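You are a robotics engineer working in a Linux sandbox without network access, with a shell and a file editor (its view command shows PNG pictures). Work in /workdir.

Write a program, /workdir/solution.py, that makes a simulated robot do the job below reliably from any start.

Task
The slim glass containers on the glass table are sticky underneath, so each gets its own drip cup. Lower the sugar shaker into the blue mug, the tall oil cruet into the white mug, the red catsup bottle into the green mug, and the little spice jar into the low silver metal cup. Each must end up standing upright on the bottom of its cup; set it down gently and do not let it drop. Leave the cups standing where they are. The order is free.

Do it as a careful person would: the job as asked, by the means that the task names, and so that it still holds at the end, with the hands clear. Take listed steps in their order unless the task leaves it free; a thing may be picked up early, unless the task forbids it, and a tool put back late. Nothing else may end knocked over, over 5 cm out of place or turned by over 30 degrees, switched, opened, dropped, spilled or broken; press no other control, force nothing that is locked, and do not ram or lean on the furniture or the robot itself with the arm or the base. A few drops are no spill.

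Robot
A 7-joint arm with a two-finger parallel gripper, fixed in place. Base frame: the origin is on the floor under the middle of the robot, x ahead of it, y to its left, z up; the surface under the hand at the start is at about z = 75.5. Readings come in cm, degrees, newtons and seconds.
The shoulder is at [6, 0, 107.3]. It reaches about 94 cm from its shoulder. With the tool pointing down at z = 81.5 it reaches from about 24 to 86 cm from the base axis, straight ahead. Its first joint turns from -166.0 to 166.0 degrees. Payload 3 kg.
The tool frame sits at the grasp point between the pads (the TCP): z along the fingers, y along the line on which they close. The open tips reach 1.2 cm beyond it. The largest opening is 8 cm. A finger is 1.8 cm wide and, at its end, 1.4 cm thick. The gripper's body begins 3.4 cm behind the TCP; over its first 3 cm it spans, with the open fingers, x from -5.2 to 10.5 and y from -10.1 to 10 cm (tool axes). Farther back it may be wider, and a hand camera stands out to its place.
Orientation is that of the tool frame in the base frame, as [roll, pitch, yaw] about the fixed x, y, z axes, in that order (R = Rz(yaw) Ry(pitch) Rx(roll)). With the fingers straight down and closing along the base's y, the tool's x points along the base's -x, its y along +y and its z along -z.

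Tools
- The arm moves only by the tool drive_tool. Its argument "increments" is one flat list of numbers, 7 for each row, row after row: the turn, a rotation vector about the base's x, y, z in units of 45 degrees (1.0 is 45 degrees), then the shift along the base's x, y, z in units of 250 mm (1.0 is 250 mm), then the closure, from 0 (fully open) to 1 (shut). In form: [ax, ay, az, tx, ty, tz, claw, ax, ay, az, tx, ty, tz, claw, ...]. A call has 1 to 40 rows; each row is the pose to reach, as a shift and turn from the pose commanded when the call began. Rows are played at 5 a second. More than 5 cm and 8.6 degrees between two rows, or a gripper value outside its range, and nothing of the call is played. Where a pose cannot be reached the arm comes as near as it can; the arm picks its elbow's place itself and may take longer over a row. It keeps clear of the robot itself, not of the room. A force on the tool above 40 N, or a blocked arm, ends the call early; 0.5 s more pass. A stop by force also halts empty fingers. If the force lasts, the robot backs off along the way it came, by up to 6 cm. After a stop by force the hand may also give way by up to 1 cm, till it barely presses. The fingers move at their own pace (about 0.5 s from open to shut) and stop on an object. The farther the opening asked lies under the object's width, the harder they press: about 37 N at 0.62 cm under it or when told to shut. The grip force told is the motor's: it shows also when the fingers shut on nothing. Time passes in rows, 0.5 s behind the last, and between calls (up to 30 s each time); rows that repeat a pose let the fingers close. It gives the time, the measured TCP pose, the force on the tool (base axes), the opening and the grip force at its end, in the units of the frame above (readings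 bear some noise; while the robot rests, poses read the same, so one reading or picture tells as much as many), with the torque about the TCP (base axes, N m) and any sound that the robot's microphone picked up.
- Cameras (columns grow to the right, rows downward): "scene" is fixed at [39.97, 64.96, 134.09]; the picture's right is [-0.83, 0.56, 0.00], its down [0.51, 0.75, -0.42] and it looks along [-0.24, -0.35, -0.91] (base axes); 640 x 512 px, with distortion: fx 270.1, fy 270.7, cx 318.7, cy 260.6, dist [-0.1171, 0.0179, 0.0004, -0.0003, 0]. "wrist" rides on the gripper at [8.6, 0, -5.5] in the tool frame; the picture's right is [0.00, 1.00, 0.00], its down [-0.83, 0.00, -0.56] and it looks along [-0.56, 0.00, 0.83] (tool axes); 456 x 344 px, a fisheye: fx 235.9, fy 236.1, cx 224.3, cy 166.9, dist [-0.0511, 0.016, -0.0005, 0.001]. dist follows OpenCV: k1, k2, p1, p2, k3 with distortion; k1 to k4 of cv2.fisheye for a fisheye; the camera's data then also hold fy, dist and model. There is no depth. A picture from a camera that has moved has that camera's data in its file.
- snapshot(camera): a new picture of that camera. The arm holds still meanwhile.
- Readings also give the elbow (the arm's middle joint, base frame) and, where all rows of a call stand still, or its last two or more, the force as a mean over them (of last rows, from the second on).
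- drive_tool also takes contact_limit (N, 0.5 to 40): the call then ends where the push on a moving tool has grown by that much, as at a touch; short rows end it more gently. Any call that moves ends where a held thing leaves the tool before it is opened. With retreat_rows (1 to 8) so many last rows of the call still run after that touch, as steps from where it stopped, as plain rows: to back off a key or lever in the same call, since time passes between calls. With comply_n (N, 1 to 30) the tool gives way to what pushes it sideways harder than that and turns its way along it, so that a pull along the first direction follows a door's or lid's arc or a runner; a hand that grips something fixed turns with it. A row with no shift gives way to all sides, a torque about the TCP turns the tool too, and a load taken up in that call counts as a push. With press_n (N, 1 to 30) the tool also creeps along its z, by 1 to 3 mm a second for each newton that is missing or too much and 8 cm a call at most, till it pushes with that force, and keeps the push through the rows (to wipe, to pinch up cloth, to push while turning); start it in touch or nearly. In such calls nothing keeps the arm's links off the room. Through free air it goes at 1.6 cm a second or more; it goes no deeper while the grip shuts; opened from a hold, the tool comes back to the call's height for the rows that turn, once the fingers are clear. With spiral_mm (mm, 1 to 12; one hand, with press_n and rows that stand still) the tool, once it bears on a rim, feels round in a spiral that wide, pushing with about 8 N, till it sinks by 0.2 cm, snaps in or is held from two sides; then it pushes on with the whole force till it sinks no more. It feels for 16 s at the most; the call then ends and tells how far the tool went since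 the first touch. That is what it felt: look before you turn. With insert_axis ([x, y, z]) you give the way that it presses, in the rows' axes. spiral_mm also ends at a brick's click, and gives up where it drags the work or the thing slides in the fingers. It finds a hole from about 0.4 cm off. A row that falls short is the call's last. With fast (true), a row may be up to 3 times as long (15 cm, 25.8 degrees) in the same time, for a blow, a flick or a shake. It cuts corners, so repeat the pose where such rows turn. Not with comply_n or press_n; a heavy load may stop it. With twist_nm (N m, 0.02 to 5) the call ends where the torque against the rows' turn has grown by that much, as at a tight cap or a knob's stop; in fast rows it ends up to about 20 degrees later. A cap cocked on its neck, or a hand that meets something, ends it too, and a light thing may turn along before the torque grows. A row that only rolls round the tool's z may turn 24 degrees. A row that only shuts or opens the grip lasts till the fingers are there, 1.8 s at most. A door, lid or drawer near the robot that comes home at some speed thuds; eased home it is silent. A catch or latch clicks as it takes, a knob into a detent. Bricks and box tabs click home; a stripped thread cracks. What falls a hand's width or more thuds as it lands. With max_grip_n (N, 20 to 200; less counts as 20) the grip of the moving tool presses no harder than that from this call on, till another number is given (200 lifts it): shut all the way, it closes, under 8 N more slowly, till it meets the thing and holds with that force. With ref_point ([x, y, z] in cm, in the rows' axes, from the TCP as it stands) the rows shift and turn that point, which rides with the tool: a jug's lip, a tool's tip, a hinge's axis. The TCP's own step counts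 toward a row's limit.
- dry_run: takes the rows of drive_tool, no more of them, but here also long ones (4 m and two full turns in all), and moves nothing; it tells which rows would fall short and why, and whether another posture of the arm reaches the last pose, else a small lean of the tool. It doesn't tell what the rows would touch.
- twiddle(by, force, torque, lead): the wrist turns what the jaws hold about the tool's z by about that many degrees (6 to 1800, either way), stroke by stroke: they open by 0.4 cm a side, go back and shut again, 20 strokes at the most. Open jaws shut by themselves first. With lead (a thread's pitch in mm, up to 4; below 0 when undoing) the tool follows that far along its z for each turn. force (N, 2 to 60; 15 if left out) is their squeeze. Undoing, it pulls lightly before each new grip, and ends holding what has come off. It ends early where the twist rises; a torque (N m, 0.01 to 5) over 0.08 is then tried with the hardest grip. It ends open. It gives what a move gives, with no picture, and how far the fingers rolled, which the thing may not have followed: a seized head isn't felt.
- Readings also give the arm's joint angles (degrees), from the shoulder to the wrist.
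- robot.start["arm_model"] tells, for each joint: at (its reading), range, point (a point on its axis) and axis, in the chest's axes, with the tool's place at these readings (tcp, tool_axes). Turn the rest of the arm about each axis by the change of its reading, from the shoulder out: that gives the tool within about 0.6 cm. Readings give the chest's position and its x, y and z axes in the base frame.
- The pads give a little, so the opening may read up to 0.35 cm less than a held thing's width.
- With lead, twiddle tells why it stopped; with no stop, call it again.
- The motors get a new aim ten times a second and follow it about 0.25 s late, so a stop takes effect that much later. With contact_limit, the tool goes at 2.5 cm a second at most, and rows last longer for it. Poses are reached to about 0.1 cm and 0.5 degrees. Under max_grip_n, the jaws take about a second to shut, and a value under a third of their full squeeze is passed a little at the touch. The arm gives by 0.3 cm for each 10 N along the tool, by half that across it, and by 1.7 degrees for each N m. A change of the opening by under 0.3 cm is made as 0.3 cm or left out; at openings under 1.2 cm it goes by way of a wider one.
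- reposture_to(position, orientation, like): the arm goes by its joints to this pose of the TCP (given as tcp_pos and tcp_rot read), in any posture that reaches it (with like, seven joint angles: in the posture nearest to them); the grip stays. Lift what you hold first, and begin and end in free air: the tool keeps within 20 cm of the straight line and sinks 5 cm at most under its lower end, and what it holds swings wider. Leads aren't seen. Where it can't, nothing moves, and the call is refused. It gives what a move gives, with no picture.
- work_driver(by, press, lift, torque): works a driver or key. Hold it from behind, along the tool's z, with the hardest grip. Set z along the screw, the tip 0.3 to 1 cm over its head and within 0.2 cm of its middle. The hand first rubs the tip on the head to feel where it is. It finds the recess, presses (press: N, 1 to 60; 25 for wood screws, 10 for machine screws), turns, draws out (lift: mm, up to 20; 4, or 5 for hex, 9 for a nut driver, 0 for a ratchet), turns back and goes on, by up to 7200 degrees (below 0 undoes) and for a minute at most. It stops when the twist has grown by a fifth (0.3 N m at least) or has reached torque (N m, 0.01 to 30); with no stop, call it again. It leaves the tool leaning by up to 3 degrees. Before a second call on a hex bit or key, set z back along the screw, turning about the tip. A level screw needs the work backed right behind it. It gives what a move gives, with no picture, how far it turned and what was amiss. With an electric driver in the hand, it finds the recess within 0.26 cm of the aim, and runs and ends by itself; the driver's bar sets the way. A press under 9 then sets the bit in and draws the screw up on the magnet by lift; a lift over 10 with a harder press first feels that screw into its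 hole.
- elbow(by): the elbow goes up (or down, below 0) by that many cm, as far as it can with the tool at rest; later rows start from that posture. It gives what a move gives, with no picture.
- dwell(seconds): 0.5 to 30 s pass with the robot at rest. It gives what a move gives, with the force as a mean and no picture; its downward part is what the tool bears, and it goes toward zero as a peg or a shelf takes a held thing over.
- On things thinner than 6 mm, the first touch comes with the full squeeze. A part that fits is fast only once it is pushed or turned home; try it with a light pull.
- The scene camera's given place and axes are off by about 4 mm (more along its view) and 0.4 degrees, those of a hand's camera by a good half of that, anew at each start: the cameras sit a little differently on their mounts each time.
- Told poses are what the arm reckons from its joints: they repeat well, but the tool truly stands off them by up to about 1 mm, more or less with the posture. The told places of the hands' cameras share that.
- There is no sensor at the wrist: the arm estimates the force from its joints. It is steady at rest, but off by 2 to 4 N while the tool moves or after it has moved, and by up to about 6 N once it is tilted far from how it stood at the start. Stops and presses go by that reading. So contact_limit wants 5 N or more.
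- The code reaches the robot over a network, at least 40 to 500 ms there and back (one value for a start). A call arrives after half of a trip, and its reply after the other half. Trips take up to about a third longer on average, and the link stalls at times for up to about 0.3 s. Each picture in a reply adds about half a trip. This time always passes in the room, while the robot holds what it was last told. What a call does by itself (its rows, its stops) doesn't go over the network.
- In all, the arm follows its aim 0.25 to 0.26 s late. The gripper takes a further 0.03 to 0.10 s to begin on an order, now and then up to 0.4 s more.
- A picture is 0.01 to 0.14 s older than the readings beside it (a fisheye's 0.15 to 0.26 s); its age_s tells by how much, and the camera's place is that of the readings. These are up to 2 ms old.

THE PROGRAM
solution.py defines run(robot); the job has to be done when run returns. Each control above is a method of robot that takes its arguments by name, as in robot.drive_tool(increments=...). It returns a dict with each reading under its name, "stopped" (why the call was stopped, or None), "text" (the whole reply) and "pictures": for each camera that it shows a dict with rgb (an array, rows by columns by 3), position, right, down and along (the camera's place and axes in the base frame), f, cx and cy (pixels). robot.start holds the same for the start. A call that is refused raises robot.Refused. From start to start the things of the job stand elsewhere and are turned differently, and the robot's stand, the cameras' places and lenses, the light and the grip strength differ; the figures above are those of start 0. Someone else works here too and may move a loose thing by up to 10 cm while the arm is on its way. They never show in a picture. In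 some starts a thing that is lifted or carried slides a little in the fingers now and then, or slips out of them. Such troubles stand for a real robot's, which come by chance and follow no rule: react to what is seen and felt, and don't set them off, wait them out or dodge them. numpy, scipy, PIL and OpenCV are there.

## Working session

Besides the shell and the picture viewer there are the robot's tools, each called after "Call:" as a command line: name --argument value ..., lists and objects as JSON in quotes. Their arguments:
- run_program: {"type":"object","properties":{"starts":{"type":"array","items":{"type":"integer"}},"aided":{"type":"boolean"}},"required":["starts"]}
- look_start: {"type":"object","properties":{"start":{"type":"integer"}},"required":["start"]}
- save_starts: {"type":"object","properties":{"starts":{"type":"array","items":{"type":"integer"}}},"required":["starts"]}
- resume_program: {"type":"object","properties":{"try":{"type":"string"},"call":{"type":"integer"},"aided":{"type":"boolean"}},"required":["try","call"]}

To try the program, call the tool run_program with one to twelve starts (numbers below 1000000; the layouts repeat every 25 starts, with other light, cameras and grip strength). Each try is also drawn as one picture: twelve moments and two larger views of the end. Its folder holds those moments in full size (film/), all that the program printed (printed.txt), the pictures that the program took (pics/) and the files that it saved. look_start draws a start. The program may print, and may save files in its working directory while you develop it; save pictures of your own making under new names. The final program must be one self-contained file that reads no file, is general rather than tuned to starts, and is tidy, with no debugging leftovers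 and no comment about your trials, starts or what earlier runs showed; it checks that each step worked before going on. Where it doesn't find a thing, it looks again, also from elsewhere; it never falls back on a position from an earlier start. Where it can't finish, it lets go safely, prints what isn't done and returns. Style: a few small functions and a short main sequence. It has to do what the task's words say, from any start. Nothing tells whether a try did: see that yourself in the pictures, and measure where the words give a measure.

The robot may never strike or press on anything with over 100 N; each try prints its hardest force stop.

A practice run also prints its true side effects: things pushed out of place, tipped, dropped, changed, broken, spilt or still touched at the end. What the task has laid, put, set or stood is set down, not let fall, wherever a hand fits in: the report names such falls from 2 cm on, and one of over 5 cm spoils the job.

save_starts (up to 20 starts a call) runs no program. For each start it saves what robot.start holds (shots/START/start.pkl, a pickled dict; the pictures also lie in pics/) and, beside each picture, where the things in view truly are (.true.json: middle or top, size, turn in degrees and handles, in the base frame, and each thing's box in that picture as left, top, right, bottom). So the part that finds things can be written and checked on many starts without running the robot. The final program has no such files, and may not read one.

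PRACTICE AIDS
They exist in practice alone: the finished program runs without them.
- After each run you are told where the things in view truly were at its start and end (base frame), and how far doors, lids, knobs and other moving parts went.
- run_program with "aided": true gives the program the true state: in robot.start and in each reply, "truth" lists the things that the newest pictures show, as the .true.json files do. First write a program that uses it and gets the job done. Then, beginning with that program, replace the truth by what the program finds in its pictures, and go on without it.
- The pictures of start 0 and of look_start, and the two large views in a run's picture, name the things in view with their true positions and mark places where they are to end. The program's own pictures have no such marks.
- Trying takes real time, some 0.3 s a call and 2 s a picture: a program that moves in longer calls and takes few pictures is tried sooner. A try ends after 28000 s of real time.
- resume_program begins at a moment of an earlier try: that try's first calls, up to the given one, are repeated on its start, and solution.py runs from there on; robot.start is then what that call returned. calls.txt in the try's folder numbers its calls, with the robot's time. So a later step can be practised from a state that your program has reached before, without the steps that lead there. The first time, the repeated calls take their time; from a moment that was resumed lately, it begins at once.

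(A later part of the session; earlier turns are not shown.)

```bash
cd /workdir; ls; wc -l src/*; cat build.sh
```

```text
build.sh
dev
pics
runs
shots
solution.py
src
start0
   40 src/a_head.py
  287 src/b_plan.py
   61 src/c_arm.py
  180 src/d_see.py
   74 src/e_fit.py
  142 src/f_scene.py
  120 src/g_job.py
  111 src/x_aided.py
   27 src/x_dev.py
   11 src/x_ins.py
    2 src/x_places.py
 1055 total
#!/bin/bash
# build.sh            -> clean solution.py ; build.sh dev [extra.py] -> with logging
cd /workdir; P="src/a_head.py src/b_plan.py src/c_arm.py src/d_see.py src/e_fit.py src/f_scene.py src/g_job.py"
if [ "$1" = dev ]; then cat $P src/x_dev.py $2 > solution.py; else cat $P | grep -v "DEV" > solution.py; fi
python -c "import ast;ast.parse(open('solution.py').read())"; wc -l solution.py
```

```bash
cd /workdir; cat src/a_head.py src/b_plan.py src/c_arm.py
```

```text
"""Stand four glass containers in their drip cups. Units: cm, degrees, newtons."""
import itertools

import cv2
import numpy as np
from scipy import ndimage, optimize
from scipy.spatial.transform import Rotation

TABLE = 75.5
UP = np.array([0.0, 0.0, 1.0])
CUP_OF = {"spice jar": "metal cup", "sugar shaker": "blue mug",
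          "catsup bottle": "green mug", "oil cruet": "white mug"}
MUGS = ("blue mug", "green mug", "white mug")
# Every thing is round: its profile is a list of (height, radius).
PROFILE = {
    **dict.fromkeys(MUGS, [(0, 3.92), (9.6, 4.1)]),
    "metal cup": [(0, 3.53), (6.1, 4.05)],
    "spice jar": [(0, 2.22), (7.5, 2.22), (8.4, 2.15), (10, 2.15)],
    "sugar shaker": [(0, 3.07), (2, 3.07), (11, 2.72), (12.2, 2.52), (13.9, 2.5)],
    "catsup bottle": [(0, 3.26), (11.7, 3.35), (17.5, 1.3), (19.4, 1.27), (19.6, 1.43), (21.2, 1.43)],
    "oil cruet": [(0, 2.6), (13, 2.74), (18.5, 1.2), (22, 1.5), (25, 1.5), (28.5, 0.4)],
}
FLOOR = 0.5
# Grasps as (lean of the fingers from straight down, height on the container), best first.
# The cruet's stopper is loose, so the cruet is taken from the side, by its neck.
GRASPS = {
    "spice jar": [(15, 8.2), (30, 8.2), (45, 8.3), (60, 8.4)],
    "sugar shaker": [(0, 11.8), (15, 11.9), (30, 12.1), (45, 12.4)],
    "catsup bottle": [(0, 20.0), (15, 20.0), (30, 20.0), (45, 20.0)],
    "oil cruet": [(80, 19.8), (90, 19.8), (72, 20.0)],
}
PAD = 0.3          # the pads' middle lies this far beyond the TCP
STAND_OFF = 10.0   # length of the straight ways to and from a grasp
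HIGH_UP = 129.0    # a height of the tool that clears everything
DEV = False
rng = np.random.default_rng(0)


class Setback(Exception):
    """A step did not go as planned."""


# ---------------------------------------------------------------- the arm and the room

LINKS = np.array([[6, 0, 107.3], [0, 0, 0], [0, 0, 0], [8.25, 0, 31.6], [-8.25, 0, 38.4],
                  [0, 0, 0], [-8.8, 0, 0], [0, 0, 20.72]])
LOW = np.array([-160, -95, -160, 30, -160, -24, -206])
HIGH = np.array([160, 95, 160, 168, 160, 118, 116])
# Balls that cover the robot: (link, x, y, z, radius); link 7 is the tool.
BALLS = np.array(
    [(2, 0, 0, 20, 8), (2, 4, 0, 28, 8), (3, 0, 3, 0, 8.5), (3, 0, -3, 0, 8.5), (3, -8, 0, 8, 7.5),
     (4, 0, 0, -23, 7), (4, 0, 4, -16, 6), (4, 0, 7, -9, 5), (4, 0, 6, 0, 6), (4, 0, 0, 0, 6),
     (6, 0, 0, -1, 5.5), (6, 0, 0, 6, 4.8), (7, 0, 5.5, -13, 3.5), (7, 0, -5.5, -13, 3.5),
     (7, 9.3, 0, -6.4, 2.5), (7, 6, 0, -8.7, 2), (7, -3.2, 0, -8, 2.8)]
    + [(7, 0, y, z, r) for y in (-8.2, -4.2, 0, 4.2, 8.2) for z, r in ((-5.3, 2.5), (-8.3, 3.2))]
    + [(7, 0, s * y, z, r) for s in (-1, 1) for y, z, r in ((4.7, 0.3, 1.2), (5.2, -2, 1.6))])
# Obstacles are upright cylinders: (x, y, radius, top). These are the table, the arm's foot, its post.
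FIXED = np.array([(0, 0, 300, TABLE), (6, 0, 9, 112), (-16.4, 17, 7, 200)])
# Till the chair has been found, its legs could stand anywhere.
UNSEEN = np.array([(6 + 72 * np.cos(a), 72 * np.sin(a), 44, 123) for a in np.radians(range(-30, 151, 20))])
SEAT = 80.7
# The upturned chair about the middle of its seat, x toward its front: each leg's two ends.
LEGS = np.array([[(x0, s * 18.2, 88), (x1, s * y1, 123)]
                 for x0, x1, y1 in ((16.8, 18.3, 19.1), (-20.4, -25.2, 18.4)) for s in (-1, 1)])


def turned(yaw, lean=0.0):
    """Rotation matrices: a lean about y, then a yaw about z."""
    angles = np.stack(np.broadcast_arrays(yaw, lean), -1)
    return Rotation.from_euler("ZY", angles, degrees=True).as_matrix()


def tool_axes(heading, lean):
    """Fingers leaning toward the heading, closing level, with the camera on the far or upper side."""
    return turned(heading, -np.asarray(lean)) * [1, -1, -1]


def angles_of(axes):
    """Roll, pitch and yaw of a rotation matrix, sound also at a pitch of 90 degrees."""
    yaw = np.degrees(np.arctan2(axes[1, 0], axes[0, 0]))
    rest = turned(yaw).T @ axes
    roll, pitch = np.degrees(np.arctan2([-rest[1, 2], -rest[2, 0]], [rest[1, 1], rest[0, 0]]))
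    return [float(roll), float(pitch), float(yaw)]


def link_frames(q):
    """Origins (..., 8, 3) and axes (..., 8, 3, 3) of the seven links and the tool."""
    cos, sin = np.cos(np.radians(q))[..., None], np.sin(np.radians(q))[..., None]
    x, y, z = (np.broadcast_to(axis, q.shape[:-1] + (3,)) for axis in np.eye(3))
    origin, origins, axes = 0, [], []
    for i, link in enumerate(LINKS):
        origin = origin + link[0] * x + link[2] * z
        if i < 7:
            c, s = cos[..., i, :], sin[..., i, :]
            x, y, z = (c * x - s * z, y, c * z + s * x) if i % 2 else (c * x + s * y, c * y - s * x, z)
        origins.append(origin)
        axes.append(np.stack([x, y, z], -1))
    return np.stack(origins, -2), np.stack(axes, -3)


def tool_pose(q):
    origins, axes = link_frames(q)
    return origins[..., 7, :], axes[..., 7, :, :]


def solve(q, point=None, axes=None, upright=None, rounds=4):
    """Joint angles near q that give a tool pose, or that keep a tool direction upright; and the miss."""
    for _ in range(rounds):
        origins, frames = link_frames(q)
        hinges = np.stack([frames[..., i, :, 2 - i % 2] for i in range(7)], -2)
        tip, tool = origins[..., 7, :], frames[..., 7, :, :]
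        if upright is None:
            jacobian = np.concatenate([np.cross(hinges, tip[..., None, :] - origins[..., :7, :]), 30 * hinges], -1)
            error = np.concatenate([point - tip, 15 * np.cross(tool, axes, axis=-2).sum(-1)], -1)
        else:
            jacobian, error = 30 * hinges[..., :2], 30 * np.cross(tool @ upright, UP)[..., :2]
        normal = jacobian.swapaxes(-1, -2) @ jacobian + 0.5 * np.eye(error.shape[-1])
        step = np.degrees(jacobian @ np.linalg.solve(normal, error[..., None]))[..., 0]
        q = np.clip(q + step * 25 / np.maximum(abs(step).max(-1, keepdims=True), 25), LOW, HIGH)
    return q, np.linalg.norm(error, axis=-1)


def keep_upright(q, upright):
    """Postures near q, within the joints' limits, that keep a load (if any) upright; and the miss."""
    q = np.clip(q, LOW, HIGH)
    return (q, 0) if upright is None else solve(q, upright=upright)


def gaps(q, obstacles, balls=BALLS):
    """The robot's distance from each obstacle, for each posture."""
    x, y, z = np.moveaxis(ball_centres(q, balls).astype(np.float32), -1, 0)
    result = []
    for ox, oy, radius, top in obstacles.astype(np.float32):
        out, over = np.sqrt((x - ox) ** 2 + (y - oy) ** 2) - radius, z - top
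        outside = np.sqrt(np.maximum(out, 0) ** 2 + np.maximum(over, 0) ** 2)
        result.append((outside + np.minimum(np.maximum(out, over), 0) - balls[:, 4]).min(-1))
    return np.stack(result, -1)


def cylinders(name, place):
    """A thing as obstacles. A mug's is wide enough for its handle."""
    heights, radii = np.array(PROFILE[name]).T
    if name not in CUP_OF:
        return np.array([(*place, radii[-1], TABLE + heights[-1]),
                         (*place, 7.4 if name in MUGS else radii[-1], TABLE + heights[-1] - 1)])
    cuts = heights[-1] * np.array([0, 0.65, 0.82, 1])
    return np.array([(*place, np.interp(low, heights, radii) + 0.15, TABLE + FLOOR + high)
                     for low, high in zip(cuts, cuts[1:])])


def chair_cylinders(x, y, yaw):
    """The chair as obstacles: its seat with the rails above it, and its legs."""
    seat = [(u, v, 6, 90.5) for u in (-15, -5.5, 4, 13) for v in (-14.5, -5, 5, 14.5)]
    legs = [(*(low + t * (high - low))[:2], 2.2, low[2] + (t + 1 / 6) * (high[2] - low[2]) + 0.5)
            for low, high in LEGS for t in (1 / 6, 1 / 2, 5 / 6)]
    parts = np.array(seat + legs)
    parts[:, :2] = parts[:, :2] @ turned(yaw)[:2, :2].T + (x, y)
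    return parts[np.hypot(parts[:, 0] - 6, parts[:, 1]) < 105]


# ---------------------------------------------------------------- planning

def postures(point, axes):
    """Random postures for tool poses, and which of them reach their pose."""
    azimuth = np.degrees(np.arctan2(point[:, 1], point[:, 0] - 6))
    seeds = rng.normal([0, 20, 0, 95, 0, 35, -90], [20, 20, 35, 20, 55, 25, 90], (len(point), 7))
    seeds[:, 0] += azimuth
    q, miss = solve(np.clip(seeds, LOW, HIGH), point, axes, rounds=30)
    return q, (miss < 0.05) & ((tool_pose(q)[1] * axes).sum((1, 2)) > 2.9)


def grasp_point(place, height, axes):
    return np.stack(np.broadcast_arrays(*place, TABLE + height), -1) - PAD * axes[..., 2]


def lift_of(name):
    """The height of a container's foot from which it is lowered into its cup."""
    return PROFILE[CUP_OF[name]][-1][0] + 2.5


def stations(name, place, grasps, tries=240):
    """Ways to hold a container at a place: the grasp, and the postures along the two straight ways
    from there, from far back along the fingers to high above it."""
    grasp = np.repeat(grasps, tries)
    lean, height = np.array(GRASPS[name])[grasp].T
    heading = np.degrees(np.arctan2(place[1], place[0] - 6)) + rng.uniform(-130, 130, len(grasp))
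    axes = tool_axes(heading, lean)
    point = grasp_point(place, height, axes)
    q, good = postures(point, axes)
    grasp, axes, point, ways = grasp[good], axes[good], point[good], [q[good]]
    good = good[good]
    for shift in (lift_of(name) * UP, -STAND_OFF * axes[..., 2]):
        for part in (0.25, 0.5, 0.75, 1):
            q, miss = solve(ways[-1], point + part * shift, axes)
            good &= (miss < 0.1) & (abs(q - ways[-1]).max(-1) < 18)
            ways.append(q)
        ways.reverse()
    return grasp[good], np.stack(ways, 1)[good]


def ease(ways):
    """How far postures keep from the joints' limits, on the scale of a gap."""
    return np.minimum(ways - LOW, HIGH - ways).min((-1, -2)) / 4 + 1.5


def plan_job(places, room, todo):
    """The next container, its grasp, and its stations at the table and at its cup: the first step
    of the order that leaves the most room, and no needless turning, over all steps."""
    def blocks(name):
        return [cylinders(name, places[name]), cylinders(name, places[CUP_OF[name]])]

    options = {}
    for name in todo:
        for end in (name, CUP_OF[name]):
            standing = np.vstack([room] + [cylinders(n, places[n]) for n in places if n not in [*todo, end]])
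            grasp, ways = stations(name, places[end], range(len(GRASPS[name])))
            still = np.minimum(gaps(ways, standing).min((1, 2), initial=4), ease(ways))
            keep = still > -0.2
            others = {other: [gaps(ways[keep], block).min((1, 2)) for block in blocks(other)]
                      for other in todo if other != name}
            options[end] = grasp[keep], ways[keep], still[keep], others

    def best_step(name, done):
        (grasp, picks, _, _), (grasp2, puts, _, _) = ends = options[name], options[CUP_OF[name]]
        pick_gap, put_gap = (np.min([still] + [others[n][n in done] for n in others], 0) for _, _, still, others in ends)
        cost = (np.exp(2 - pick_gap)[:, None] + np.exp(2 - put_gap) + 0.15 * grasp2
                + np.linalg.norm(picks[:, None, -1] - puts[:, -1], axis=-1) / 250)
        cost[(grasp[:, None] != grasp2) | (np.minimum(pick_gap[:, None], put_gap) < -0.2)] = 1e6
        if not cost.size:
            return 1e6, None
        i, j = np.unravel_index(cost.argmin(), cost.shape)
        return cost[i, j], (name, grasp[i], picks[i], puts[j], min(pick_gap[i], put_gap[j]))

    orders = [[best_step(name, order[:k]) for k, name in enumerate(order)] for order in itertools.permutations(todo)]
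    best = min(orders, key=lambda steps: steps[0][0] / 100 + sum(cost for cost, _ in steps))
    if DEV: print("DBG plan", [(s[0][:3], GRASPS[s[0]][s[1]][0], round(float(s[4]), 1)) if s else None for _, s in best])
    cost, step = best[0]
    if cost >= 1e6:
        raise Setback("no container can be reached freely")
    return step[:4]


def plan_route(start, goal, obstacles, balls, upright):
    """Postures along a short way that keeps clear, found by bending the straight one at random."""
    along = np.linspace(0, 1, 33)[:, None]
    bumps = np.maximum(1 - abs(4 * along - [1, 2, 3]), 0)
    straight = start + along * (goal - start)
    ends = gaps(np.stack([start, goal]), obstacles, balls)
    growth = abs(goal - start).max() / 12
    wanted = np.minimum(np.minimum(ends[0] + growth * along, ends[1] + growth * (1 - along)), 4)
    needed = np.minimum(ends.min(0) - 0.4, wanted).clip(max=1.5)
    elite = np.zeros((1, 3, 7))
    for spread in (0, 20, 20, 14, 9, 6, 4) + (30, 20, 14, 9, 6, 4) * 5:
        parents = elite[rng.integers(len(elite), size=100 if spread else 0)]
        noise = rng.normal(size=parents.shape) + rng.normal(size=(len(parents), 1, 7))
        bends = np.vstack([elite, parents + spread * noise * rng.uniform(0.1, 0.7, (len(parents), 1, 1))])
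        paths, tilt = keep_upright(straight + bumps @ bends, upright)
        room = gaps(paths, obstacles, balls)
        shortfall = (wanted - room).max(-1, initial=0) + 3 * (needed - room).max(-1, initial=0) + tilt
        strides = np.diff(paths, axis=1) * [1.5, 1.5, 1, 1, 0.6, 0.6, 0.4]
        cost = (shortfall ** 2).sum(1) + np.sqrt(32 * (strides ** 2).sum((1, 2))) / 20
        ranks = cost.argsort()[:8]
        elite, best = bends[ranks], ranks[0]
        if spread < 5 and shortfall[best].max() < (2.5 if spread else 1) and (room[best] > needed).all():
            if DEV: print("DBG route short %.1f len %.0f" % (shortfall[best].max(), abs(np.diff(paths[best], axis=0)).max(1).sum()))
            return paths[best]
    if DEV: print("DBG route short %.1f failed %.1f" % (shortfall[best].max(), (needed - room[best]).max()))
    raise Setback("there is no free way")


def held_balls(name, grasp):
    """The robot's balls with those of a held container, and the container's axis in the tool frame."""
    lean, height = GRASPS[name][grasp]
    upright = tool_axes(0, lean)[2]
    heights, radii = np.array(PROFILE[name]).T
    load = [(7, *(PAD * UP + (h - height) * upright), np.interp(h, heights, radii) + 0.3)
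            for h in np.arange(2, heights[-1], 2.5)]
    return np.vstack([BALLS, load]), upright


def ball_centres(q, balls):
    origins, axes = link_frames(q)
    link = balls[:, 0].astype(int)
    return origins[..., link, :] + (axes[..., link, :, :] * balls[:, None, 1:4]).sum(-1)


def blocked(eye, points, centres, radii):
    """Which points a ball hides from the eye."""
    rays, offsets = points - eye, centres - eye
    length = np.linalg.norm(rays, axis=-1, keepdims=True)
    near = (rays / length) @ offsets.swapaxes(-1, -2)
    passing = (offsets ** 2).sum(-1)[..., None, :] - near ** 2
    return ((passing < radii ** 2) & (near > 0) & (near < length)).any(-1)


def column(name, pose):
    """A thing as a stack of balls (x, y, z, radius) that lie within it."""
    heights, radii = np.array(PROFILE[name]).T
    h = np.linspace(1, heights[-1] - radii[-1] / 2, int(heights[-1] / 1.6))
    return np.column_stack([pose[:3] + h[:, None] * pose[3:], np.interp(h, heights, radii)])


def plan_view(q, ring, screens, mount, obstacles, balls, upright):
    """A posture near q from which the wrist camera sees a ring of points well."""
    jolts = rng.normal(size=(1200, 7)) * [1, 0.7, 1, 1, 1, 1, 2] * rng.uniform(0, 22, (1200, 1))
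    tries, tilt = keep_upright(q + jolts, upright)
    point, axes = tool_pose(tries)
    eye = (point + axes @ mount[0])[:, None]
    local = (ring - eye) @ axes @ mount[1]
    hand = balls[(balls[:, 0] == 7) & (balls[:, 3] > -6)]
    seen = ((abs(local[..., :2]) < local[..., 2:] * [1.1, 0.8]).all(-1)
            & ~blocked(eye, ring, ball_centres(tries, hand), hand[:, 4])
            & ~blocked(eye, ring, screens[:, :3], screens[:, 3]))
    room = gaps(np.stack([tries, (tries + q) / 2]), obstacles, balls).min((0, 2))
    cost = (8 * (1 - seen.mean(1)) + np.exp(1.5 - room) + tilt
            + np.linalg.norm(tries - q, axis=1) / 40 + np.linalg.norm(local, axis=-1).mean(1) / 15)
    return tries[cost.argmin()]


def survey_postures(shift):
    """High postures that look at the table from near the robot's foot and then from farther out."""
    stops = [(azimuth, 34, 3, 0) for azimuth in (85, 58, 31, 4)] + [(azimuth, 64, 20, 180) for azimuth in (10, 45, 80)]
    for azimuth, radius, lean, spin in stops:
        azimuth += shift
        point = turned(azimuth) @ (radius, 0, HIGH_UP) + (6, 0, 0)
        seed = np.array([azimuth, -30, 0, 110, 0, 80, -spin])
        yield solve(seed, point, tool_axes(azimuth, lean) @ turned(180 - spin), rounds=20)[0]


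# ---------------------------------------------------------------- moving

class Arm:
    """The robot and its last readings."""

    def __init__(self, robot):
        self.robot, self.state, self.claw = robot, robot.start, 0.0

    q = property(lambda self: np.array(self.state["joint angles"], float))
    point = property(lambda self: np.array(self.state["tcp_pos"], float))
    axes = property(lambda self: Rotation.from_euler("xyz", self.state["tcp_rot"], degrees=True).as_matrix())

    def drive(self, shifts, turns, **options):
        """Play rows of shifts and rotation vectors. False if something stopped the tool."""
        rows = np.column_stack([turns / 45, shifts / 25, np.full(len(shifts), self.claw)])
        self.state = self.robot.drive_tool(increments=rows.ravel().tolist(), **options)
        return not self.state["stopped"]

    def line(self, point, axes=None, stride=2.0, **options):
        """Drive the tool straight to a pose."""
        turn = Rotation.from_matrix((self.axes if axes is None else axes) @ self.axes.T).as_rotvec(degrees=True)
        shift = point - self.point
        rows = min(int(max(np.linalg.norm(shift) / stride, np.linalg.norm(turn) / 4)) + 1, 40)
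        parts = np.arange(1, rows + 1)[:, None] / rows
        return self.drive(parts * shift, parts * turn, **options)

    def grip(self, claw):
        self.claw = claw
        self.drive(np.zeros((3, 3)), np.zeros((3, 3)))

    def glide(self, q):
        """Drive the tool as it would go to a nearby posture, easing in and out."""
        parts = (1 - np.cos(np.linspace(0, np.pi, int(abs(q - self.q).max() / 2.5) + 6)[:, None])) / 2
        points, axes = tool_pose(self.q + parts * (q - self.q))
        self.drive(points[1:] - points[0], Rotation.from_matrix(axes[1:] @ axes[0].T).as_rotvec(degrees=True))

    def hop(self, q, slack):
        """Go to a nearby posture: gliding if that leaves the elbow within slack of its place, else by the joints."""
        point, axes = tool_pose(q)
        drift = link_frames(solve(self.q, point, axes, rounds=8)[0])[0] - link_frames(q)[0]
        if np.linalg.norm(drift, axis=-1).max() < slack:
            self.glide(q)
        else:
            try:
                self.state = self.robot.reposture_to(position=point.tolist(), orientation=angles_of(axes), like=q.tolist())
            except self.robot.Refused:
                self.glide(q)
        if self.state["stopped"]:
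            raise Setback(f"the arm was stopped: {self.state['stopped']}")

    def travel(self, goal, obstacles, balls=BALLS, upright=None):
        """Go to a posture by a free way, in short hops."""
        path, last = plan_route(self.q, goal, obstacles, balls, upright), 0
        for i in range(1, len(path)):
            ahead = path[last:i + 2]
            bent = abs(ahead - np.linspace(ahead[0], ahead[-1], len(ahead))).max() > 2
            if i == len(path) - 1 or bent or abs(ahead[-1] - ahead[0]).max() > 50:
                self.hop(path[i], slack=0 if upright is None else 3)
                last = i
```

```bash
cd /workdir; cat src/d_see.py src/e_fit.py
```

```text
# ---------------------------------------------------------------- pictures and models

# Circles that show as edges: (height, radius, part); a cup's rim has a far part (-1) and a near part (1).
RINGS = {
    **dict.fromkeys(MUGS, [(0.9, 3.95, 0), (9.5, 4.08, -1), (9.6, 3.68, 1)]),
    "metal cup": [(0.5, 3.45, 0), (6.15, 3.97, -1), (6.1, 3.64, 1)],
    "spice jar": [(0.35, 2.2, 0), (8.6, 2.15, 0), (10.05, 2.1, 0)],
    "sugar shaker": [(0.8, 3.08, 0), (12.55, 2.53, 0), (13.85, 2.46, 0)],
    "catsup bottle": [(0.6, 3.3, 0), (19.7, 1.4, 0), (21.25, 1.4, 0)],
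    "oil cruet": [(0.25, 2.62, 0), (28.55, 0.4, 0)],
}
# The colour of each thing's side, as in View.colour: red over green, blue over green, green.
TINT = {"blue mug": (-0.22, 0.2, 4.45), "green mug": (-0.18, -0.2, 4.5), "white mug": (0, -0.05, 5.05),
        "metal cup": (0, -0.07, 4.4), "spice jar": (0.65, -0.2, 4.2), "sugar shaker": (-0.03, -0.03, 5.0),
        "catsup bottle": (0.8, -0.08, 3.9), "oil cruet": (0.06, -0.16, 4.4)}
# The likeness that confirms a thing's place. The jar's lid is nearly the colour of the table.
CONFIRMED = {**dict.fromkeys(PROFILE, 0.3), "spice jar": 0.2}


def square(half, step):
    """Level offsets on a square grid."""
    ticks = np.arange(-half, half + step / 2, step)
    return np.array(list(itertools.product(ticks, ticks, [0])))


def sample(image, pixels):
    pixels = pixels.astype(np.float32).reshape(len(pixels), -1, 2)
    return cv2.remap(image, pixels, None, cv2.INTER_LINEAR)


class View:
    """A wrist picture, prepared for comparing with models. The hand is masked, and serves as white."""

    def __init__(self, picture, hand):
        self.picture = picture
        self.correct(np.zeros(6))
        rgb = cv2.GaussianBlur(picture["rgb"].astype(np.float32), (0, 0), 0.7)
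        white = rgb[-18:-4, 170:-170].mean((0, 1))
        logs = np.log(rgb * white[1] / white + 25)
        self.colour = np.dstack([logs[..., 0] - logs[..., 1], logs[..., 2] - logs[..., 1], logs[..., 1]])
        self.tone = rgb
        mask = np.zeros(rgb.shape[:2], np.float32)
        cv2.circle(mask, (round(picture["cx"]), round(picture["cy"])), round(1.06 * picture["f"]), 1, -1)
        mask[:2] = mask[-2:] = mask[:, :2] = mask[:, -2:] = 0
        for ball in hand:
            size = picture["f"] * np.arcsin(min(ball[3] / np.linalg.norm(ball[:3] - self.eye), 1))
            cv2.circle(mask, self.project(ball[:3]).astype(int).tolist(), round(size), 0, -1)
        gx, gy = (cv2.Scharr(logs, -1, *order) / 32 for order in ((1, 0), (0, 1)))
        xx, yy, xy = (gx * gx).mean(-1), (gy * gy).mean(-1), (gx * gy).mean(-1)
        # An edge's direction as a doubled angle, of length near 1 where the edge is clear; then the mask.
        power = xx + yy + 0.03 ** 2
        self.edges = np.dstack([mask * (xx - yy) / power, mask * 2 * xy / power, mask])
        self.soft_edges = cv2.GaussianBlur(self.edges, (0, 0), 1.0)

    def correct(self, error):
        """Allow for the turn and the shift by which the camera sits off its told place."""
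        told = np.array([self.picture[key] for key in ("right", "down", "along")]).T
        self.axes = told @ Rotation.from_rotvec(error[:3], degrees=True).as_matrix()
        self.eye = self.picture["position"] + told @ error[3:]

    def project(self, points):
        x, y, z = np.moveaxis(((points - self.eye) @ self.axes).astype(np.float32), -1, 0)
        aside = np.sqrt(x * x + y * y) + 1e-9
        angle = np.arctan2(aside, z)
        scale = angle * np.polyval(np.float32([*self.picture["dist"][::-1], 1]), np.minimum(angle, 1.6) ** 2) / aside
        return np.stack([x * scale * self.picture["f"] + self.picture["cx"],
                         y * scale * self.picture["fy"] + self.picture["cy"]], -1) - 0.5

    def clear(self, pixels):
        return sample(self.edges, pixels)[..., 2]


def outline(name, eye, feet, axis=UP, count=20):
    """The edges that an eye sees of a thing with its foot at any of these places: points on them,
    steps along them, and which of the points the thing does not hide itself."""
    heights, radii = np.array(PROFILE[name]).T
    frame = Rotation.from_rotvec(np.cross(UP, axis)).as_matrix()
    x, y, z = ((eye - feet)[:, None] @ frame)[:, 0].T
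    eyes, which = np.unique(np.round(np.hypot(x, y)) + 0.01 + 1j * np.round(z), return_inverse=True)
    distance, level = eyes.real[:, None], eyes.imag[:, None] + 0.01
    cuts = np.linspace(0, heights[-1], count * 3 // 4)
    h, dh, dr = (cuts[1:] + cuts[:-1]) / 2, np.diff(cuts), np.diff(np.interp(cuts, heights, radii))
    r = np.interp(h, heights, radii)
    cos = (r + dr / dh * (level - h)) / distance
    around = np.arange(count) * 2 * np.pi / count
    parts = [(h, r, side * np.arccos(np.clip(cos, -1, 1)), dh, dr, 0, abs(cos) < 1) for side in (-1, 1)]
    parts += [(height, radius, around, 0, 0, around[1] * radius, side * (distance * np.cos(around) - radius) >= 0)
              for height, radius, side in RINGS[name]]
    h, r, angle, dh, dr, arc, shown = map(np.hstack, zip(*(np.broadcast_arrays(*part) for part in parts)))
    spot, step = r * np.exp(1j * angle), (dr + 1j * arc) * np.exp(1j * angle)
    for cut in cuts[1:]:
        part = (cut - h) / (level - h)
        shown &= (cut < h + 0.2) | (abs(spot + part * (distance - spot)) > np.interp(cut, heights, radii) - 0.15)
    facing = np.exp(1j * np.arctan2(y, x))[:, None]
    points, steps = (np.stack([flat.real, flat.imag, tall[which]], -1) @ frame.swapaxes(-1, -2)
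                     for flat, tall in ((spot[which] * facing, h), (step[which] * facing, dh)))
    return feet[:, None] + points, steps, shown[which]


def likeness(views, name, feet, axis=UP, screens=None, soft=False):
    """For each place of a thing's foot: the share of its outline that the pictures bear out, and
    the outline's length in them. Screens are balls that may hide it."""
    found = length = 0
    for view in views:
        points, steps, shown = outline(name, view.eye, feet, axis)
        if screens is not None:
            shown &= ~blocked(view.eye, points, screens[:, :3], screens[:, 3])
        pixels = view.project(points)
        du, dv = np.moveaxis(view.project(points + 0.1 * steps) - pixels, -1, 0) * 10
        size = np.hypot(du, dv) + 1e-6
        cos, sin, clear = np.moveaxis(sample(view.soft_edges if soft else view.edges, pixels), -1, 0)
        found += ((cos * (dv * dv - du * du) - sin * 2 * du * dv) / size * shown).sum(-1)
        length += (size * clear * shown).sum(-1)
    return found / (length + 60), length


def tinted(views, name, feet):
    """For each place of a thing's foot: the share of its side that has its colour in the pictures."""
    heights, radii = np.array(PROFILE[name]).T
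    h = heights[-1] * np.linspace(0.15, 0.7, 4)
    found = area = 0
    for view in views:
        x, y, _ = (view.eye - feet).T
        angle = np.arctan2(y, x)[:, None, None] + np.radians([-50, -20, 20, 50])[:, None]
        r = np.interp(h, heights, radii)
        pixels = view.project(feet[:, None, None] + np.stack(np.broadcast_arrays(r * np.cos(angle), r * np.sin(angle), h), -1))
        weight = view.clear(pixels) * np.linalg.norm(pixels[:, 1, :1] - pixels[:, 1, -1:], axis=-1)
        off = (sample(view.colour, pixels) - TINT[name]) / (0.08 + 0.3 * abs(TINT[name][0]), 0.1, 0.4)
        found += (weight * np.exp(-(off ** 2).sum(-1) / 2)).sum(-1)
        area += weight.sum(-1)
    return found / (area + 100)


def peaks(scores, feet, count):
    """The best of some places, each apart from the better ones."""
    best = []
    for _ in range(count):
        best.append(feet[scores.argmax()])
        scores = np.where(np.linalg.norm(feet - best[-1], axis=1) < 2.5, -1, scores)
    return np.array(best)


def search(views, name, feet, count=8):
    """The likeliest of some places for a thing, as (score, foot)."""
    rough = likeness(views, name, feet, soft=True)[0] + 0.3 * tinted(views, name, feet)
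    near = peaks(rough, feet, count)[:, None] + square(0.8, 0.2)
    scores = likeness(views, name, near.reshape(-1, 3))[0].reshape(count, -1)
    best = near[np.arange(count), scores.argmax(1)]
    return zip(scores.max(1) * (tinted(views, name, best) + 0.25), best)


def find_chair(views):
    """The place and turn of the upturned chair, from its pale seat and then its dark legs; or None."""
    def brightness(view, points):
        pixels = view.project(points)
        return sample(view.colour, pixels)[..., 1:].sum(-1), view.clear(pixels) + 1e-4

    grid = square(110, 1).reshape(221, 221, 3).swapaxes(0, 1) + (40, 40, SEAT)
    values, weights = np.moveaxis([brightness(view, grid) for view in views], 1, 0)
    ground, patch, matches = np.average(values, 0, weights), grid[46:95, 46:95], []
    for yaw in range(0, 180, 2):
        beyond = (abs(patch @ turned(yaw))[..., :2] - (16, 17.75)).max(-1)
        seat = np.interp(beyond, [-0.5, 0.5, 2.5, 3.5], [0.6, 1, 1, 0]).astype(np.float32)
        _, score, _, (u, v) = cv2.minMaxLoc(cv2.matchTemplate(ground, seat, cv2.TM_CCOEFF_NORMED))
        matches.append((score, *grid[v + 24, u + 24, :2], yaw))
    score, *rough = max(matches)
    if score < 0.55:
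        return None
    poses = np.vstack([rough + square(3, 0.5) + (0, 0, turn + flip) for turn in range(-3, 4) for flip in (0, 180)])
    legs = np.linspace(LEGS[:, 0], LEGS[:, 1], 12).reshape(-1, 3)
    points = legs @ turned(poses[:, 2]).swapaxes(1, 2) + poses[:, None] * (1, 1, 0)
    darkness = 0
    for view in views:
        aside = np.cross(points - view.eye, UP)
        aside *= 1.6 / np.linalg.norm(aside, axis=-1, keepdims=True)
        (left, _), (middle, clear), (right, _) = (brightness(view, points + side * aside) for side in (-1, 0, 1))
        darkness += (np.clip(np.minimum(left, right) - middle, -0.2, 0.4) * clear).sum(1)
    return poses[darkness.argmax()]


def edge_marks(view, name, pose, screens):
    """Edges of the picture near a thing's outline. For each point of the outline: how it shifts across
    the outline with the camera's error and the thing's pose, its weight, and the edges' offsets and strengths."""
    points, steps, shown = (part[0] for part in outline(name, view.eye, pose[None, :3], pose[3:], 40))
    pixels = view.project(points)
    shown &= (view.clear(pixels[None])[0] > 0.99) & ~blocked(view.eye, points, screens[:, :3], screens[:, 3])
    along = (view.project(points + 0.1 * steps) - pixels) * 10
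    length = np.linalg.norm(along, axis=1) + 1e-6
    across = along[:, ::-1] * [1, -1] / length[:, None]
    slope = ((view.project(points[:, None] + 0.05 * np.eye(3)) - pixels[:, None]) * across[:, None]).sum(-1) / 0.05
    by_error = np.hstack([np.radians(np.cross(slope, points - view.eye)) @ view.axes, -slope @ view.axes])
    by_pose = np.hstack([slope, slope * ((points - pose[:3]) @ pose[3:])[:, None]])
    ticks = np.arange(-6, 6.1, 0.5)
    tones = sample(view.tone, pixels[:, None] + ticks[:, None] * across[:, None])
    contrast = np.linalg.norm(tones[:, 2:] - tones[:, :-2], axis=-1)
    before, at, after = contrast[:, :-2], contrast[:, 1:-1], contrast[:, 2:]
    peak = (at > before) & (at >= after)
    offsets = ticks[2:-2] + 0.25 * peak * (after - before) / np.where(peak, 2 * at - before - after, 1)
    return by_error, by_pose, np.minimum(length, 4) * shown, offsets, peak * at ** 2 / (at ** 2 + 0.5 * tones[:, 2:-2].mean(-1) + 5)


class Estimate:
    """The wrist camera's error and each thing's pose (its foot and its axis), with their covariance."""

    def __init__(self):
        self.state = np.zeros(6 + 6 * len(PROFILE))
        self.cov = np.diag(np.r_[np.square([0.15, 0.15, 0.15, 0.14, 0.14, 0.25]), np.zeros(6 * len(PROFILE))])
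        self.span = {name: slice(6 + 6 * i, 12 + 6 * i) for i, name in enumerate(PROFILE)}
        self.pose = {name: self.state[span] for name, span in self.span.items()}

    places = property(lambda self: {name: pose[:2].copy() for name, pose in self.pose.items() if pose.any()})

    def put(self, name, foot, spread=0.4):
        self.pose[name][:] = *foot, *UP
        self.cov[self.span[name]] = self.cov[:, self.span[name]] = 0
        self.doubt(name, spread * np.eye(6)[:2])

    def doubt(self, name, changes):
        """Allow that a thing's pose may have changed by about each of these."""
        self.cov[self.span[name], self.span[name]] += changes.T @ changes

    def move(self, name, turn, shift):
        """Move a thing rigidly."""
        change = np.eye(len(self.state))
        change[self.span[name], self.span[name]] = np.kron(np.eye(2), turn)
        self.state[:] = change @ self.state
        self.pose[name][:3] += shift
        self.cov = change @ self.cov @ change.T

    def screens(self, *skip):
        return np.vstack([column(name, pose) for name, pose in self.pose.items() if name not in skip])

    def refine(self, sightings):
        """Fit the estimate to the edges in some (view, name) pairs."""
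        prior, unit = self.state.copy(), np.eye(len(self.state))
        for widths in ((3, 3, 2, 2, 1.4, 1.4, 1, 1), (1.4, 1, 0.8, 0.8, 0.8)):
            parts = []
            for view, name in sightings:
                view.correct(self.state[:6])
                by_error, by_pose, *rest = edge_marks(view, name, self.pose[name], self.screens(name))
                parts.append((by_error @ unit[:6] + by_pose @ unit[self.span[name]], *rest))
            jacobian, lengths, offsets, strengths = map(np.concatenate, zip(*parts))
            step = 0 * prior
            for width in widths:
                pull = strengths * np.exp(-((offsets - (jacobian @ step)[:, None]) / width) ** 2 / 2)
                weighted = jacobian.T * lengths / (pull.sum(1) + 0.3) / 20
                gain = np.linalg.inv(unit + self.cov @ (weighted * pull.sum(1)) @ jacobian)
                step = gain @ (self.cov @ weighted @ (pull * offsets).sum(1) + prior - self.state)
            self.state += step
        self.cov = gain @ self.cov
        for view, _ in sightings:
            view.correct(self.state[:6])
```

```bash
cd /workdir; cat src/f_scene.py src/g_job.py src/x_dev.py
```

```text
# ---------------------------------------------------------------- keeping track of the table

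class Scene(Estimate):
    """What stands where, what is held, and what is done."""

    def __init__(self, arm):
        super().__init__()
        self.arm, self.room, self.chair = arm, np.vstack([FIXED, UNSEEN]), None
        self.lost, self.done, self.stale = set(PROFILE), set(), True
        self.held = self.carrier = self.origin = None
        self.load = BALLS, None
        view = View(arm.state["pictures"]["wrist"], [])
        self.mount = (view.eye - arm.point) @ arm.axes, arm.axes.T @ view.axes

    def obstacles(self, *skip):
        """The room and the things in it; one that has gone from its place may be anywhere near it."""
        return np.vstack([self.room] + [cylinders(name, place) + (0, 0, 10 * (name in self.lost), 0)
                                        for name, place in self.places.items() if name not in (self.held, *skip)])

    def lose(self, name):
        self.lost.add(name)
        self.stale = True

    def travel(self, goal):
        self.arm.travel(goal, self.obstacles(), *self.load)

    def snap(self):
        arm = self.arm
        arm.state = arm.robot.dwell(seconds=0.5)
        hand = BALLS[(BALLS[:, 0] == 7) & (BALLS[:, 3] > -6)]
        hand[:, 2] -= (hand[:, 3] > -3) * np.sign(hand[:, 2]) * (8 - arm.state["opening"]) / 2
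        hand[:, 1:4] = hand[:, 1:4] @ arm.axes.T + arm.point
        view = View(arm.robot.snapshot(camera="wrist")["pictures"]["wrist"], hand[:, 1:])
        view.correct(self.state[:6])
        return view

    def survey(self):
        """Find everything from above. Where something is not found, look again from other places."""
        views = []
        for shift in (0, -13):
            for q in survey_postures(shift):
                self.travel(q)
                views.append(self.snap())
            if self.chair is None:
                self.chair = find_chair(views)
            if self.chair is not None:
                self.room = np.vstack([FIXED, chair_cylinders(*self.chair)])
                self.find_things(views)
            if not self.lost:
                break
        self.stale = False

    def find_things(self, views):
        """Give each thing its likeliest place that no other has; a container may also be in its cup."""
        feet = square(100, 1)
        reach, azimuth = np.hypot(*feet.T[:2]), np.degrees(np.arctan2(feet[:, 1], feet[:, 0]))
        feet = feet[(abs(reach - 60) < 40) & (abs(azimuth - 45) < 70)] + (6, 0, TABLE)
        found = {}
        options = [(score, name, foot) for name in PROFILE for score, foot in search(views, name, feet)]
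        for score, name, foot in sorted(options, key=lambda option: -option[0]):
            apart = all(np.linalg.norm(foot - found[other]) > PROFILE[name][0][1] + PROFILE[other][0][1] - 0.5
                        for other in found if other != CUP_OF.get(name) and name != CUP_OF.get(other))
            if name not in found and apart and score > 0.09:
                found[name] = foot
                self.put(name, foot)
                if DEV: print("DBG found", name, foot[:2], "%.2f" % score)
        self.done = set()
        for name, cup in CUP_OF.items():
            if cup in found:
                feet = found[cup] + FLOOR * UP + square(PROFILE[cup][0][1] - PROFILE[name][0][1], 0.2)
                scores, _ = likeness(views, name, feet, screens=self.screens(name))
                if DEV: print("DBG in cup", name, "%.2f" % scores.max())
                if scores.max() > 0.3:
                    self.put(name, feet[scores.argmax()])
                    self.done.add(name)
        self.lost = set(PROFILE) - set(found) - self.done
        if found:
            self.refine([(view, name) for view in views for name in PROFILE if name not in self.lost])

    def grasp(self, name, grasp, station):
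        """Take note that the pads have centred a container and hold it."""
        self.held, self.carrier, self.load = name, (self.arm.point, self.arm.axes), held_balls(name, grasp)
        self.origin = self.places[name], grasp, station
        across = np.outer(self.arm.axes[:, 1], self.arm.axes[:, 1])
        self.move(name, np.eye(3) - across, across @ self.arm.point)

    def release(self):
        self.held, self.load = None, (BALLS, None)

    def holds(self):
        """Whether a container is in the fingers; its pose is moved along with them."""
        if self.held:
            turn = self.arm.axes @ self.carrier[1].T
            self.move(self.held, turn, self.arm.point - turn @ self.carrier[0])
            self.carrier = self.arm.point, self.arm.axes
            if self.arm.state["opening"] < 1.5:
                self.lose(self.held)
                self.release()
        return self.held is not None

    def changes(self, name):
        """Allow for small changes in a thing's pose, and give the larger ones that are worth trying."""
        if name != self.held:
            self.doubt(name, 0.05 * np.eye(6)[:2])
            return square(0.6, 0.2) @ np.eye(6)[:3]
        lever, axis, across = self.pose[name][:3] - self.arm.point, self.pose[name][3:], self.arm.axes[:, 1]
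        aside = np.cross(across, axis)
        swing, sway = (np.radians(np.cross(hinge, [lever, axis]).ravel()) for hinge in (across, aside))
        slide, creep = np.array([-axis, aside]) @ np.eye(6)[:3]
        self.doubt(name, np.array([0.7 * swing, 0.2 * sway, 0.3 * slide, 0.05 * creep]))
        return np.array([a * swing + b * slide for a in range(-8, 9) for b in np.arange(-0.4, 3, 0.1)])

    def look(self, *wanted):
        """Check in a new picture that things are where they were, and refine their poses."""
        view, lost, seen = self.snap(), set(self.lost), []
        self.holds()
        for name in [name for name in PROFILE if name not in self.lost and name not in self.done]:
            changes = self.changes(name)
            poses, sizes = self.pose[name] + changes, np.linalg.norm(changes, axis=1)
            scores, lengths = likeness([view], name, poses[:, :3], poses[:, 3:], self.screens(name))
            best = (scores - 0.1 * sizes).argmax()
            if DEV and (name in wanted or name == self.held or (lengths.min() > 200 and scores[best] < 0.4)): print("DBG see", name, "%.2f %.0f" % (scores[best], lengths[best]), changes[best] if sizes[best] > .35 else "")
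            if scores[best] > CONFIRMED[name]:
                seen.append((view, name))
                if name in (self.held, *wanted) and sizes[best] > 0.35:
                    self.pose[name] += changes[best]
                    self.doubt(name, changes[best, None])
            elif name != self.held and (name in wanted or lengths.min() > 200):
                self.lose(name)
        if self.lost - lost:
            raise Setback(f"the {' and the '.join(self.lost - lost)} cannot be seen where expected")
        if seen:
            self.refine(seen)

    def inspect(self, q, cup, *others):
        """Look at a cup from a posture near q that shows its rim."""
        height, radius = PROFILE[cup][-1]
        ring = self.pose[cup][:3] + turned(np.arange(0, 360, 30)) @ (radius + 0.7, 0, height)
        self.travel(plan_view(q, ring, self.screens(cup, self.held, *others), self.mount, self.obstacles(), *self.load))
        self.look(cup, *others)


# ---------------------------------------------------------------- the job

def back_off(arm, distance=STAND_OFF):
    """Open the fingers and draw them back along themselves."""
    arm.grip(0)
    arm.line(arm.point - distance * arm.axes[:, 2])


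def take(arm, scene, name, grasp, station):
    """Go to a container, looking at it on the way, grip it and lift it."""
    scene.travel(station[0])
    start, axes, height = arm.point, tool_pose(station[0])[1], GRASPS[name][grasp][1]
    try:
        for short, options in ((5, {}), (0, {"stride": 0.5, "contact_limit": 8})):
            scene.look(name)
            goal = scene.pose[name][:3] + height * UP - (PAD + short) * axes[:, 2]
            if not arm.line(goal, axes, **options) or np.linalg.norm(arm.point - goal) > 0.5:
                raise Setback(f"the fingers did not get to the {name}")
        arm.grip(1)
        if abs(arm.state["opening"] - 2 * np.interp(height, *np.transpose(PROFILE[name]))) > 0.9:
            raise Setback(f"the fingers did not close on the {name}")
    except Setback:
        scene.lose(name)
        back_off(arm, np.linalg.norm(arm.point - start))
        raise
    scene.grasp(name, grasp, station)
    if not arm.line(arm.point + lift_of(name) * UP) or not scene.holds():
        raise Setback(f"the {name} did not come up")


def foot_to(arm, scene, place, height, stride, straighten=False):
    """Bring the held container's foot to a height over a place. False if it touches something first."""
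    if not scene.holds():
        raise Setback("the container has slipped out")
    foot, axis = np.split(scene.pose[scene.held], 2)
    turn = Rotation.from_rotvec(straighten * np.cross(axis, UP)).as_matrix()
    return arm.line((*place, TABLE + height) + turn @ (arm.point - foot), turn @ arm.axes, stride, contact_limit=6)


def set_down(arm, scene, place):
    """Lower the held container till it touches. Let go if it then stands; if not, raise it again."""
    name, stands = scene.held, False
    rim, pose = PROFILE[CUP_OF[name]][-1][0], scene.pose[name]
    steps = [(rim + 0.9, 0.5, np.hypot(*pose[3:5]) > 0.015), (rim + 0.4, 0.5), (rim - 1.2, 0.25), (FLOOR + 1.2, 0.5), (-0.8, 0.15)]
    touched = not all(foot_to(arm, scene, place, *step) for step in steps)
    if DEV: scene.holds(); print("DBG touch", touched, pose - (*place, TABLE, *UP), arm.state["ft_force"], arm.state["torque"])
    try:
        scene.look()
        stands = touched and pose[2] < TABLE + FLOOR + 1
    finally:
        if stands:
            scene.release()
            back_off(arm)
        else:
            arm.line(arm.point + (TABLE + rim + 1.5 - pose[2]) * UP, stride=1)
    return stands


def deliver(arm, scene, name, station):
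    """Carry the held container to its cup, stand it in there, and check that it stands."""
    cup = CUP_OF[name]
    scene.inspect(station[-1], cup)
    scene.travel(station[-1])
    scene.look()
    aims = [(0, 0)] * 2 + list(itertools.product((0.25, 0.5), (0, 120, 240, 60, 180, 300)))
    if not any(set_down(arm, scene, scene.places[cup] + size * turned(angle)[:2, 0]) for size, angle in aims):
        raise Setback(f"the {name} did not go into the {cup}")
    scene.doubt(name, np.diag([0.1, 0.1, 0.2, 0.02, 0.02, 0]))
    scene.inspect(arm.q, cup, name)
    off = scene.pose[name] - scene.pose[cup]
    if DEV: print("DBG stands", off)
    if np.hypot(*off[:2]) > 2 or off[2] > FLOOR + 1.2 or np.hypot(*off[3:5]) > 0.1:
        scene.lose(name)
        raise Setback(f"the {name} does not stand in the {cup}")
    scene.done.add(name)


def put_back(arm, scene):
    """Stand the held container on the table again: where it stood, or on a free spot among the things."""
    scene.look()
    name, (origin, grasp, station) = scene.held, scene.origin
    scene.travel(station[-1])
    scene.look()
    if set_down(arm, scene, origin):
        return
    obstacles = scene.obstacles()
    for place in [origin + part * (other - origin) for part in (0.3, 0.5, 0.7) for other in scene.places.values()]:
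        if (np.hypot(*(obstacles[1:, :2] - place).T) - obstacles[1:, 2]).min() > 5:
            for station in stations(name, place, [grasp])[1]:
                if gaps(station, obstacles).min() > 1.5:
                    scene.origin = place, grasp, station
    raise Setback(f"the {name} could not be put back there")


def run(robot):
    arm = Arm(robot)
    scene, tries = Scene(arm), dict.fromkeys(CUP_OF, 0)
    arm.line(arm.point * (1, 1, 0) + HIGH_UP * UP, stride=4.5)
    for rounds_left in range(24, 0, -1):
        try:
            if scene.holds():
                put_back(arm, scene)
            if scene.stale:
                arm.grip(0)
                scene.survey()
            known = {name: place for name, place in scene.places.items() if name not in scene.lost}
            todo = [name for name, cup in CUP_OF.items()
                    if name in known and cup in known and name not in scene.done and tries[name] < 4]
            if not todo or rounds_left < 5:
                break
            name, grasp, pick, put = plan_job(known, scene.obstacles(*known), todo)
            tries[name] += 1
            take(arm, scene, name, grasp, pick)
            deliver(arm, scene, name, put)
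        except Setback as setback:
            print(f"Setback: {setback}.")
    for name, cup in CUP_OF.items():
        print(f"The {name} {'stands' if name in scene.done else 'is NOT'} in the {cup}.")


import pickle, builtins, time, traceback
DEV = True
np.set_printoptions(precision=2, suppress=True, linewidth=200)
_run, _snap, LOG, LINES, CTX = run, Scene.snap, [], [], {}
def print(*a): LINES.append('%6.1f ' % (CTX['scene'].arm.state['t'] if CTX else 0) + ' '.join(map(str, a)))
def snap(self):
    import sys
    CTX['scene'] = self; v = _snap(self); a = self.arm; f = sys._getframe(1); tag = []
    while f and f.f_code.co_name != 'run': tag.append(f.f_code.co_name); f = f.f_back
    LOG.append(dict(tag='/'.join(tag[::-1]), pic=v.picture, q=a.q, point=a.point, axes=a.axes, opening=a.state['opening'], held=self.held, state=self.state.copy(), cov=self.cov.copy(), t=a.state['t'], done=set(self.done), lost=set(self.lost)))
    return v
Scene.snap = snap
def run(robot):
    t0 = time.time()
    try:
        _run(HOOK(robot))
        s = CTX['scene']; print('places', {n[:5]: p[:5] for n, p in s.pose.items()}); done = set(s.done)
        if FINAL_SURVEY and not s.held:
            s.survey(); print('resurvey', s.done == done, s.lost)
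    except Exception:
        print('CRASH', traceback.format_exc())
    pickle.dump(LOG, open('log.pkl', 'wb')); open('log.txt', 'w').write('\n'.join(LINES))
    builtins.print('\n'.join(l[:600] for l in LINES if any(k in l for k in ('Setback', 'CRASH', 'NOT', 'resurvey', 'EVENT'))), 'touches', sum('DBG touch' in l for l in LINES), 'wall %.0f' % (time.time() - t0))
HOOK = lambda robot: robot
FINAL_SURVEY = True
```

```bash
cd /workdir; ./build.sh dev; ls runs | tail -5
```

```text
931 solution.py
016_start45
016_start46
016_start47
016_start48
017_start38
```

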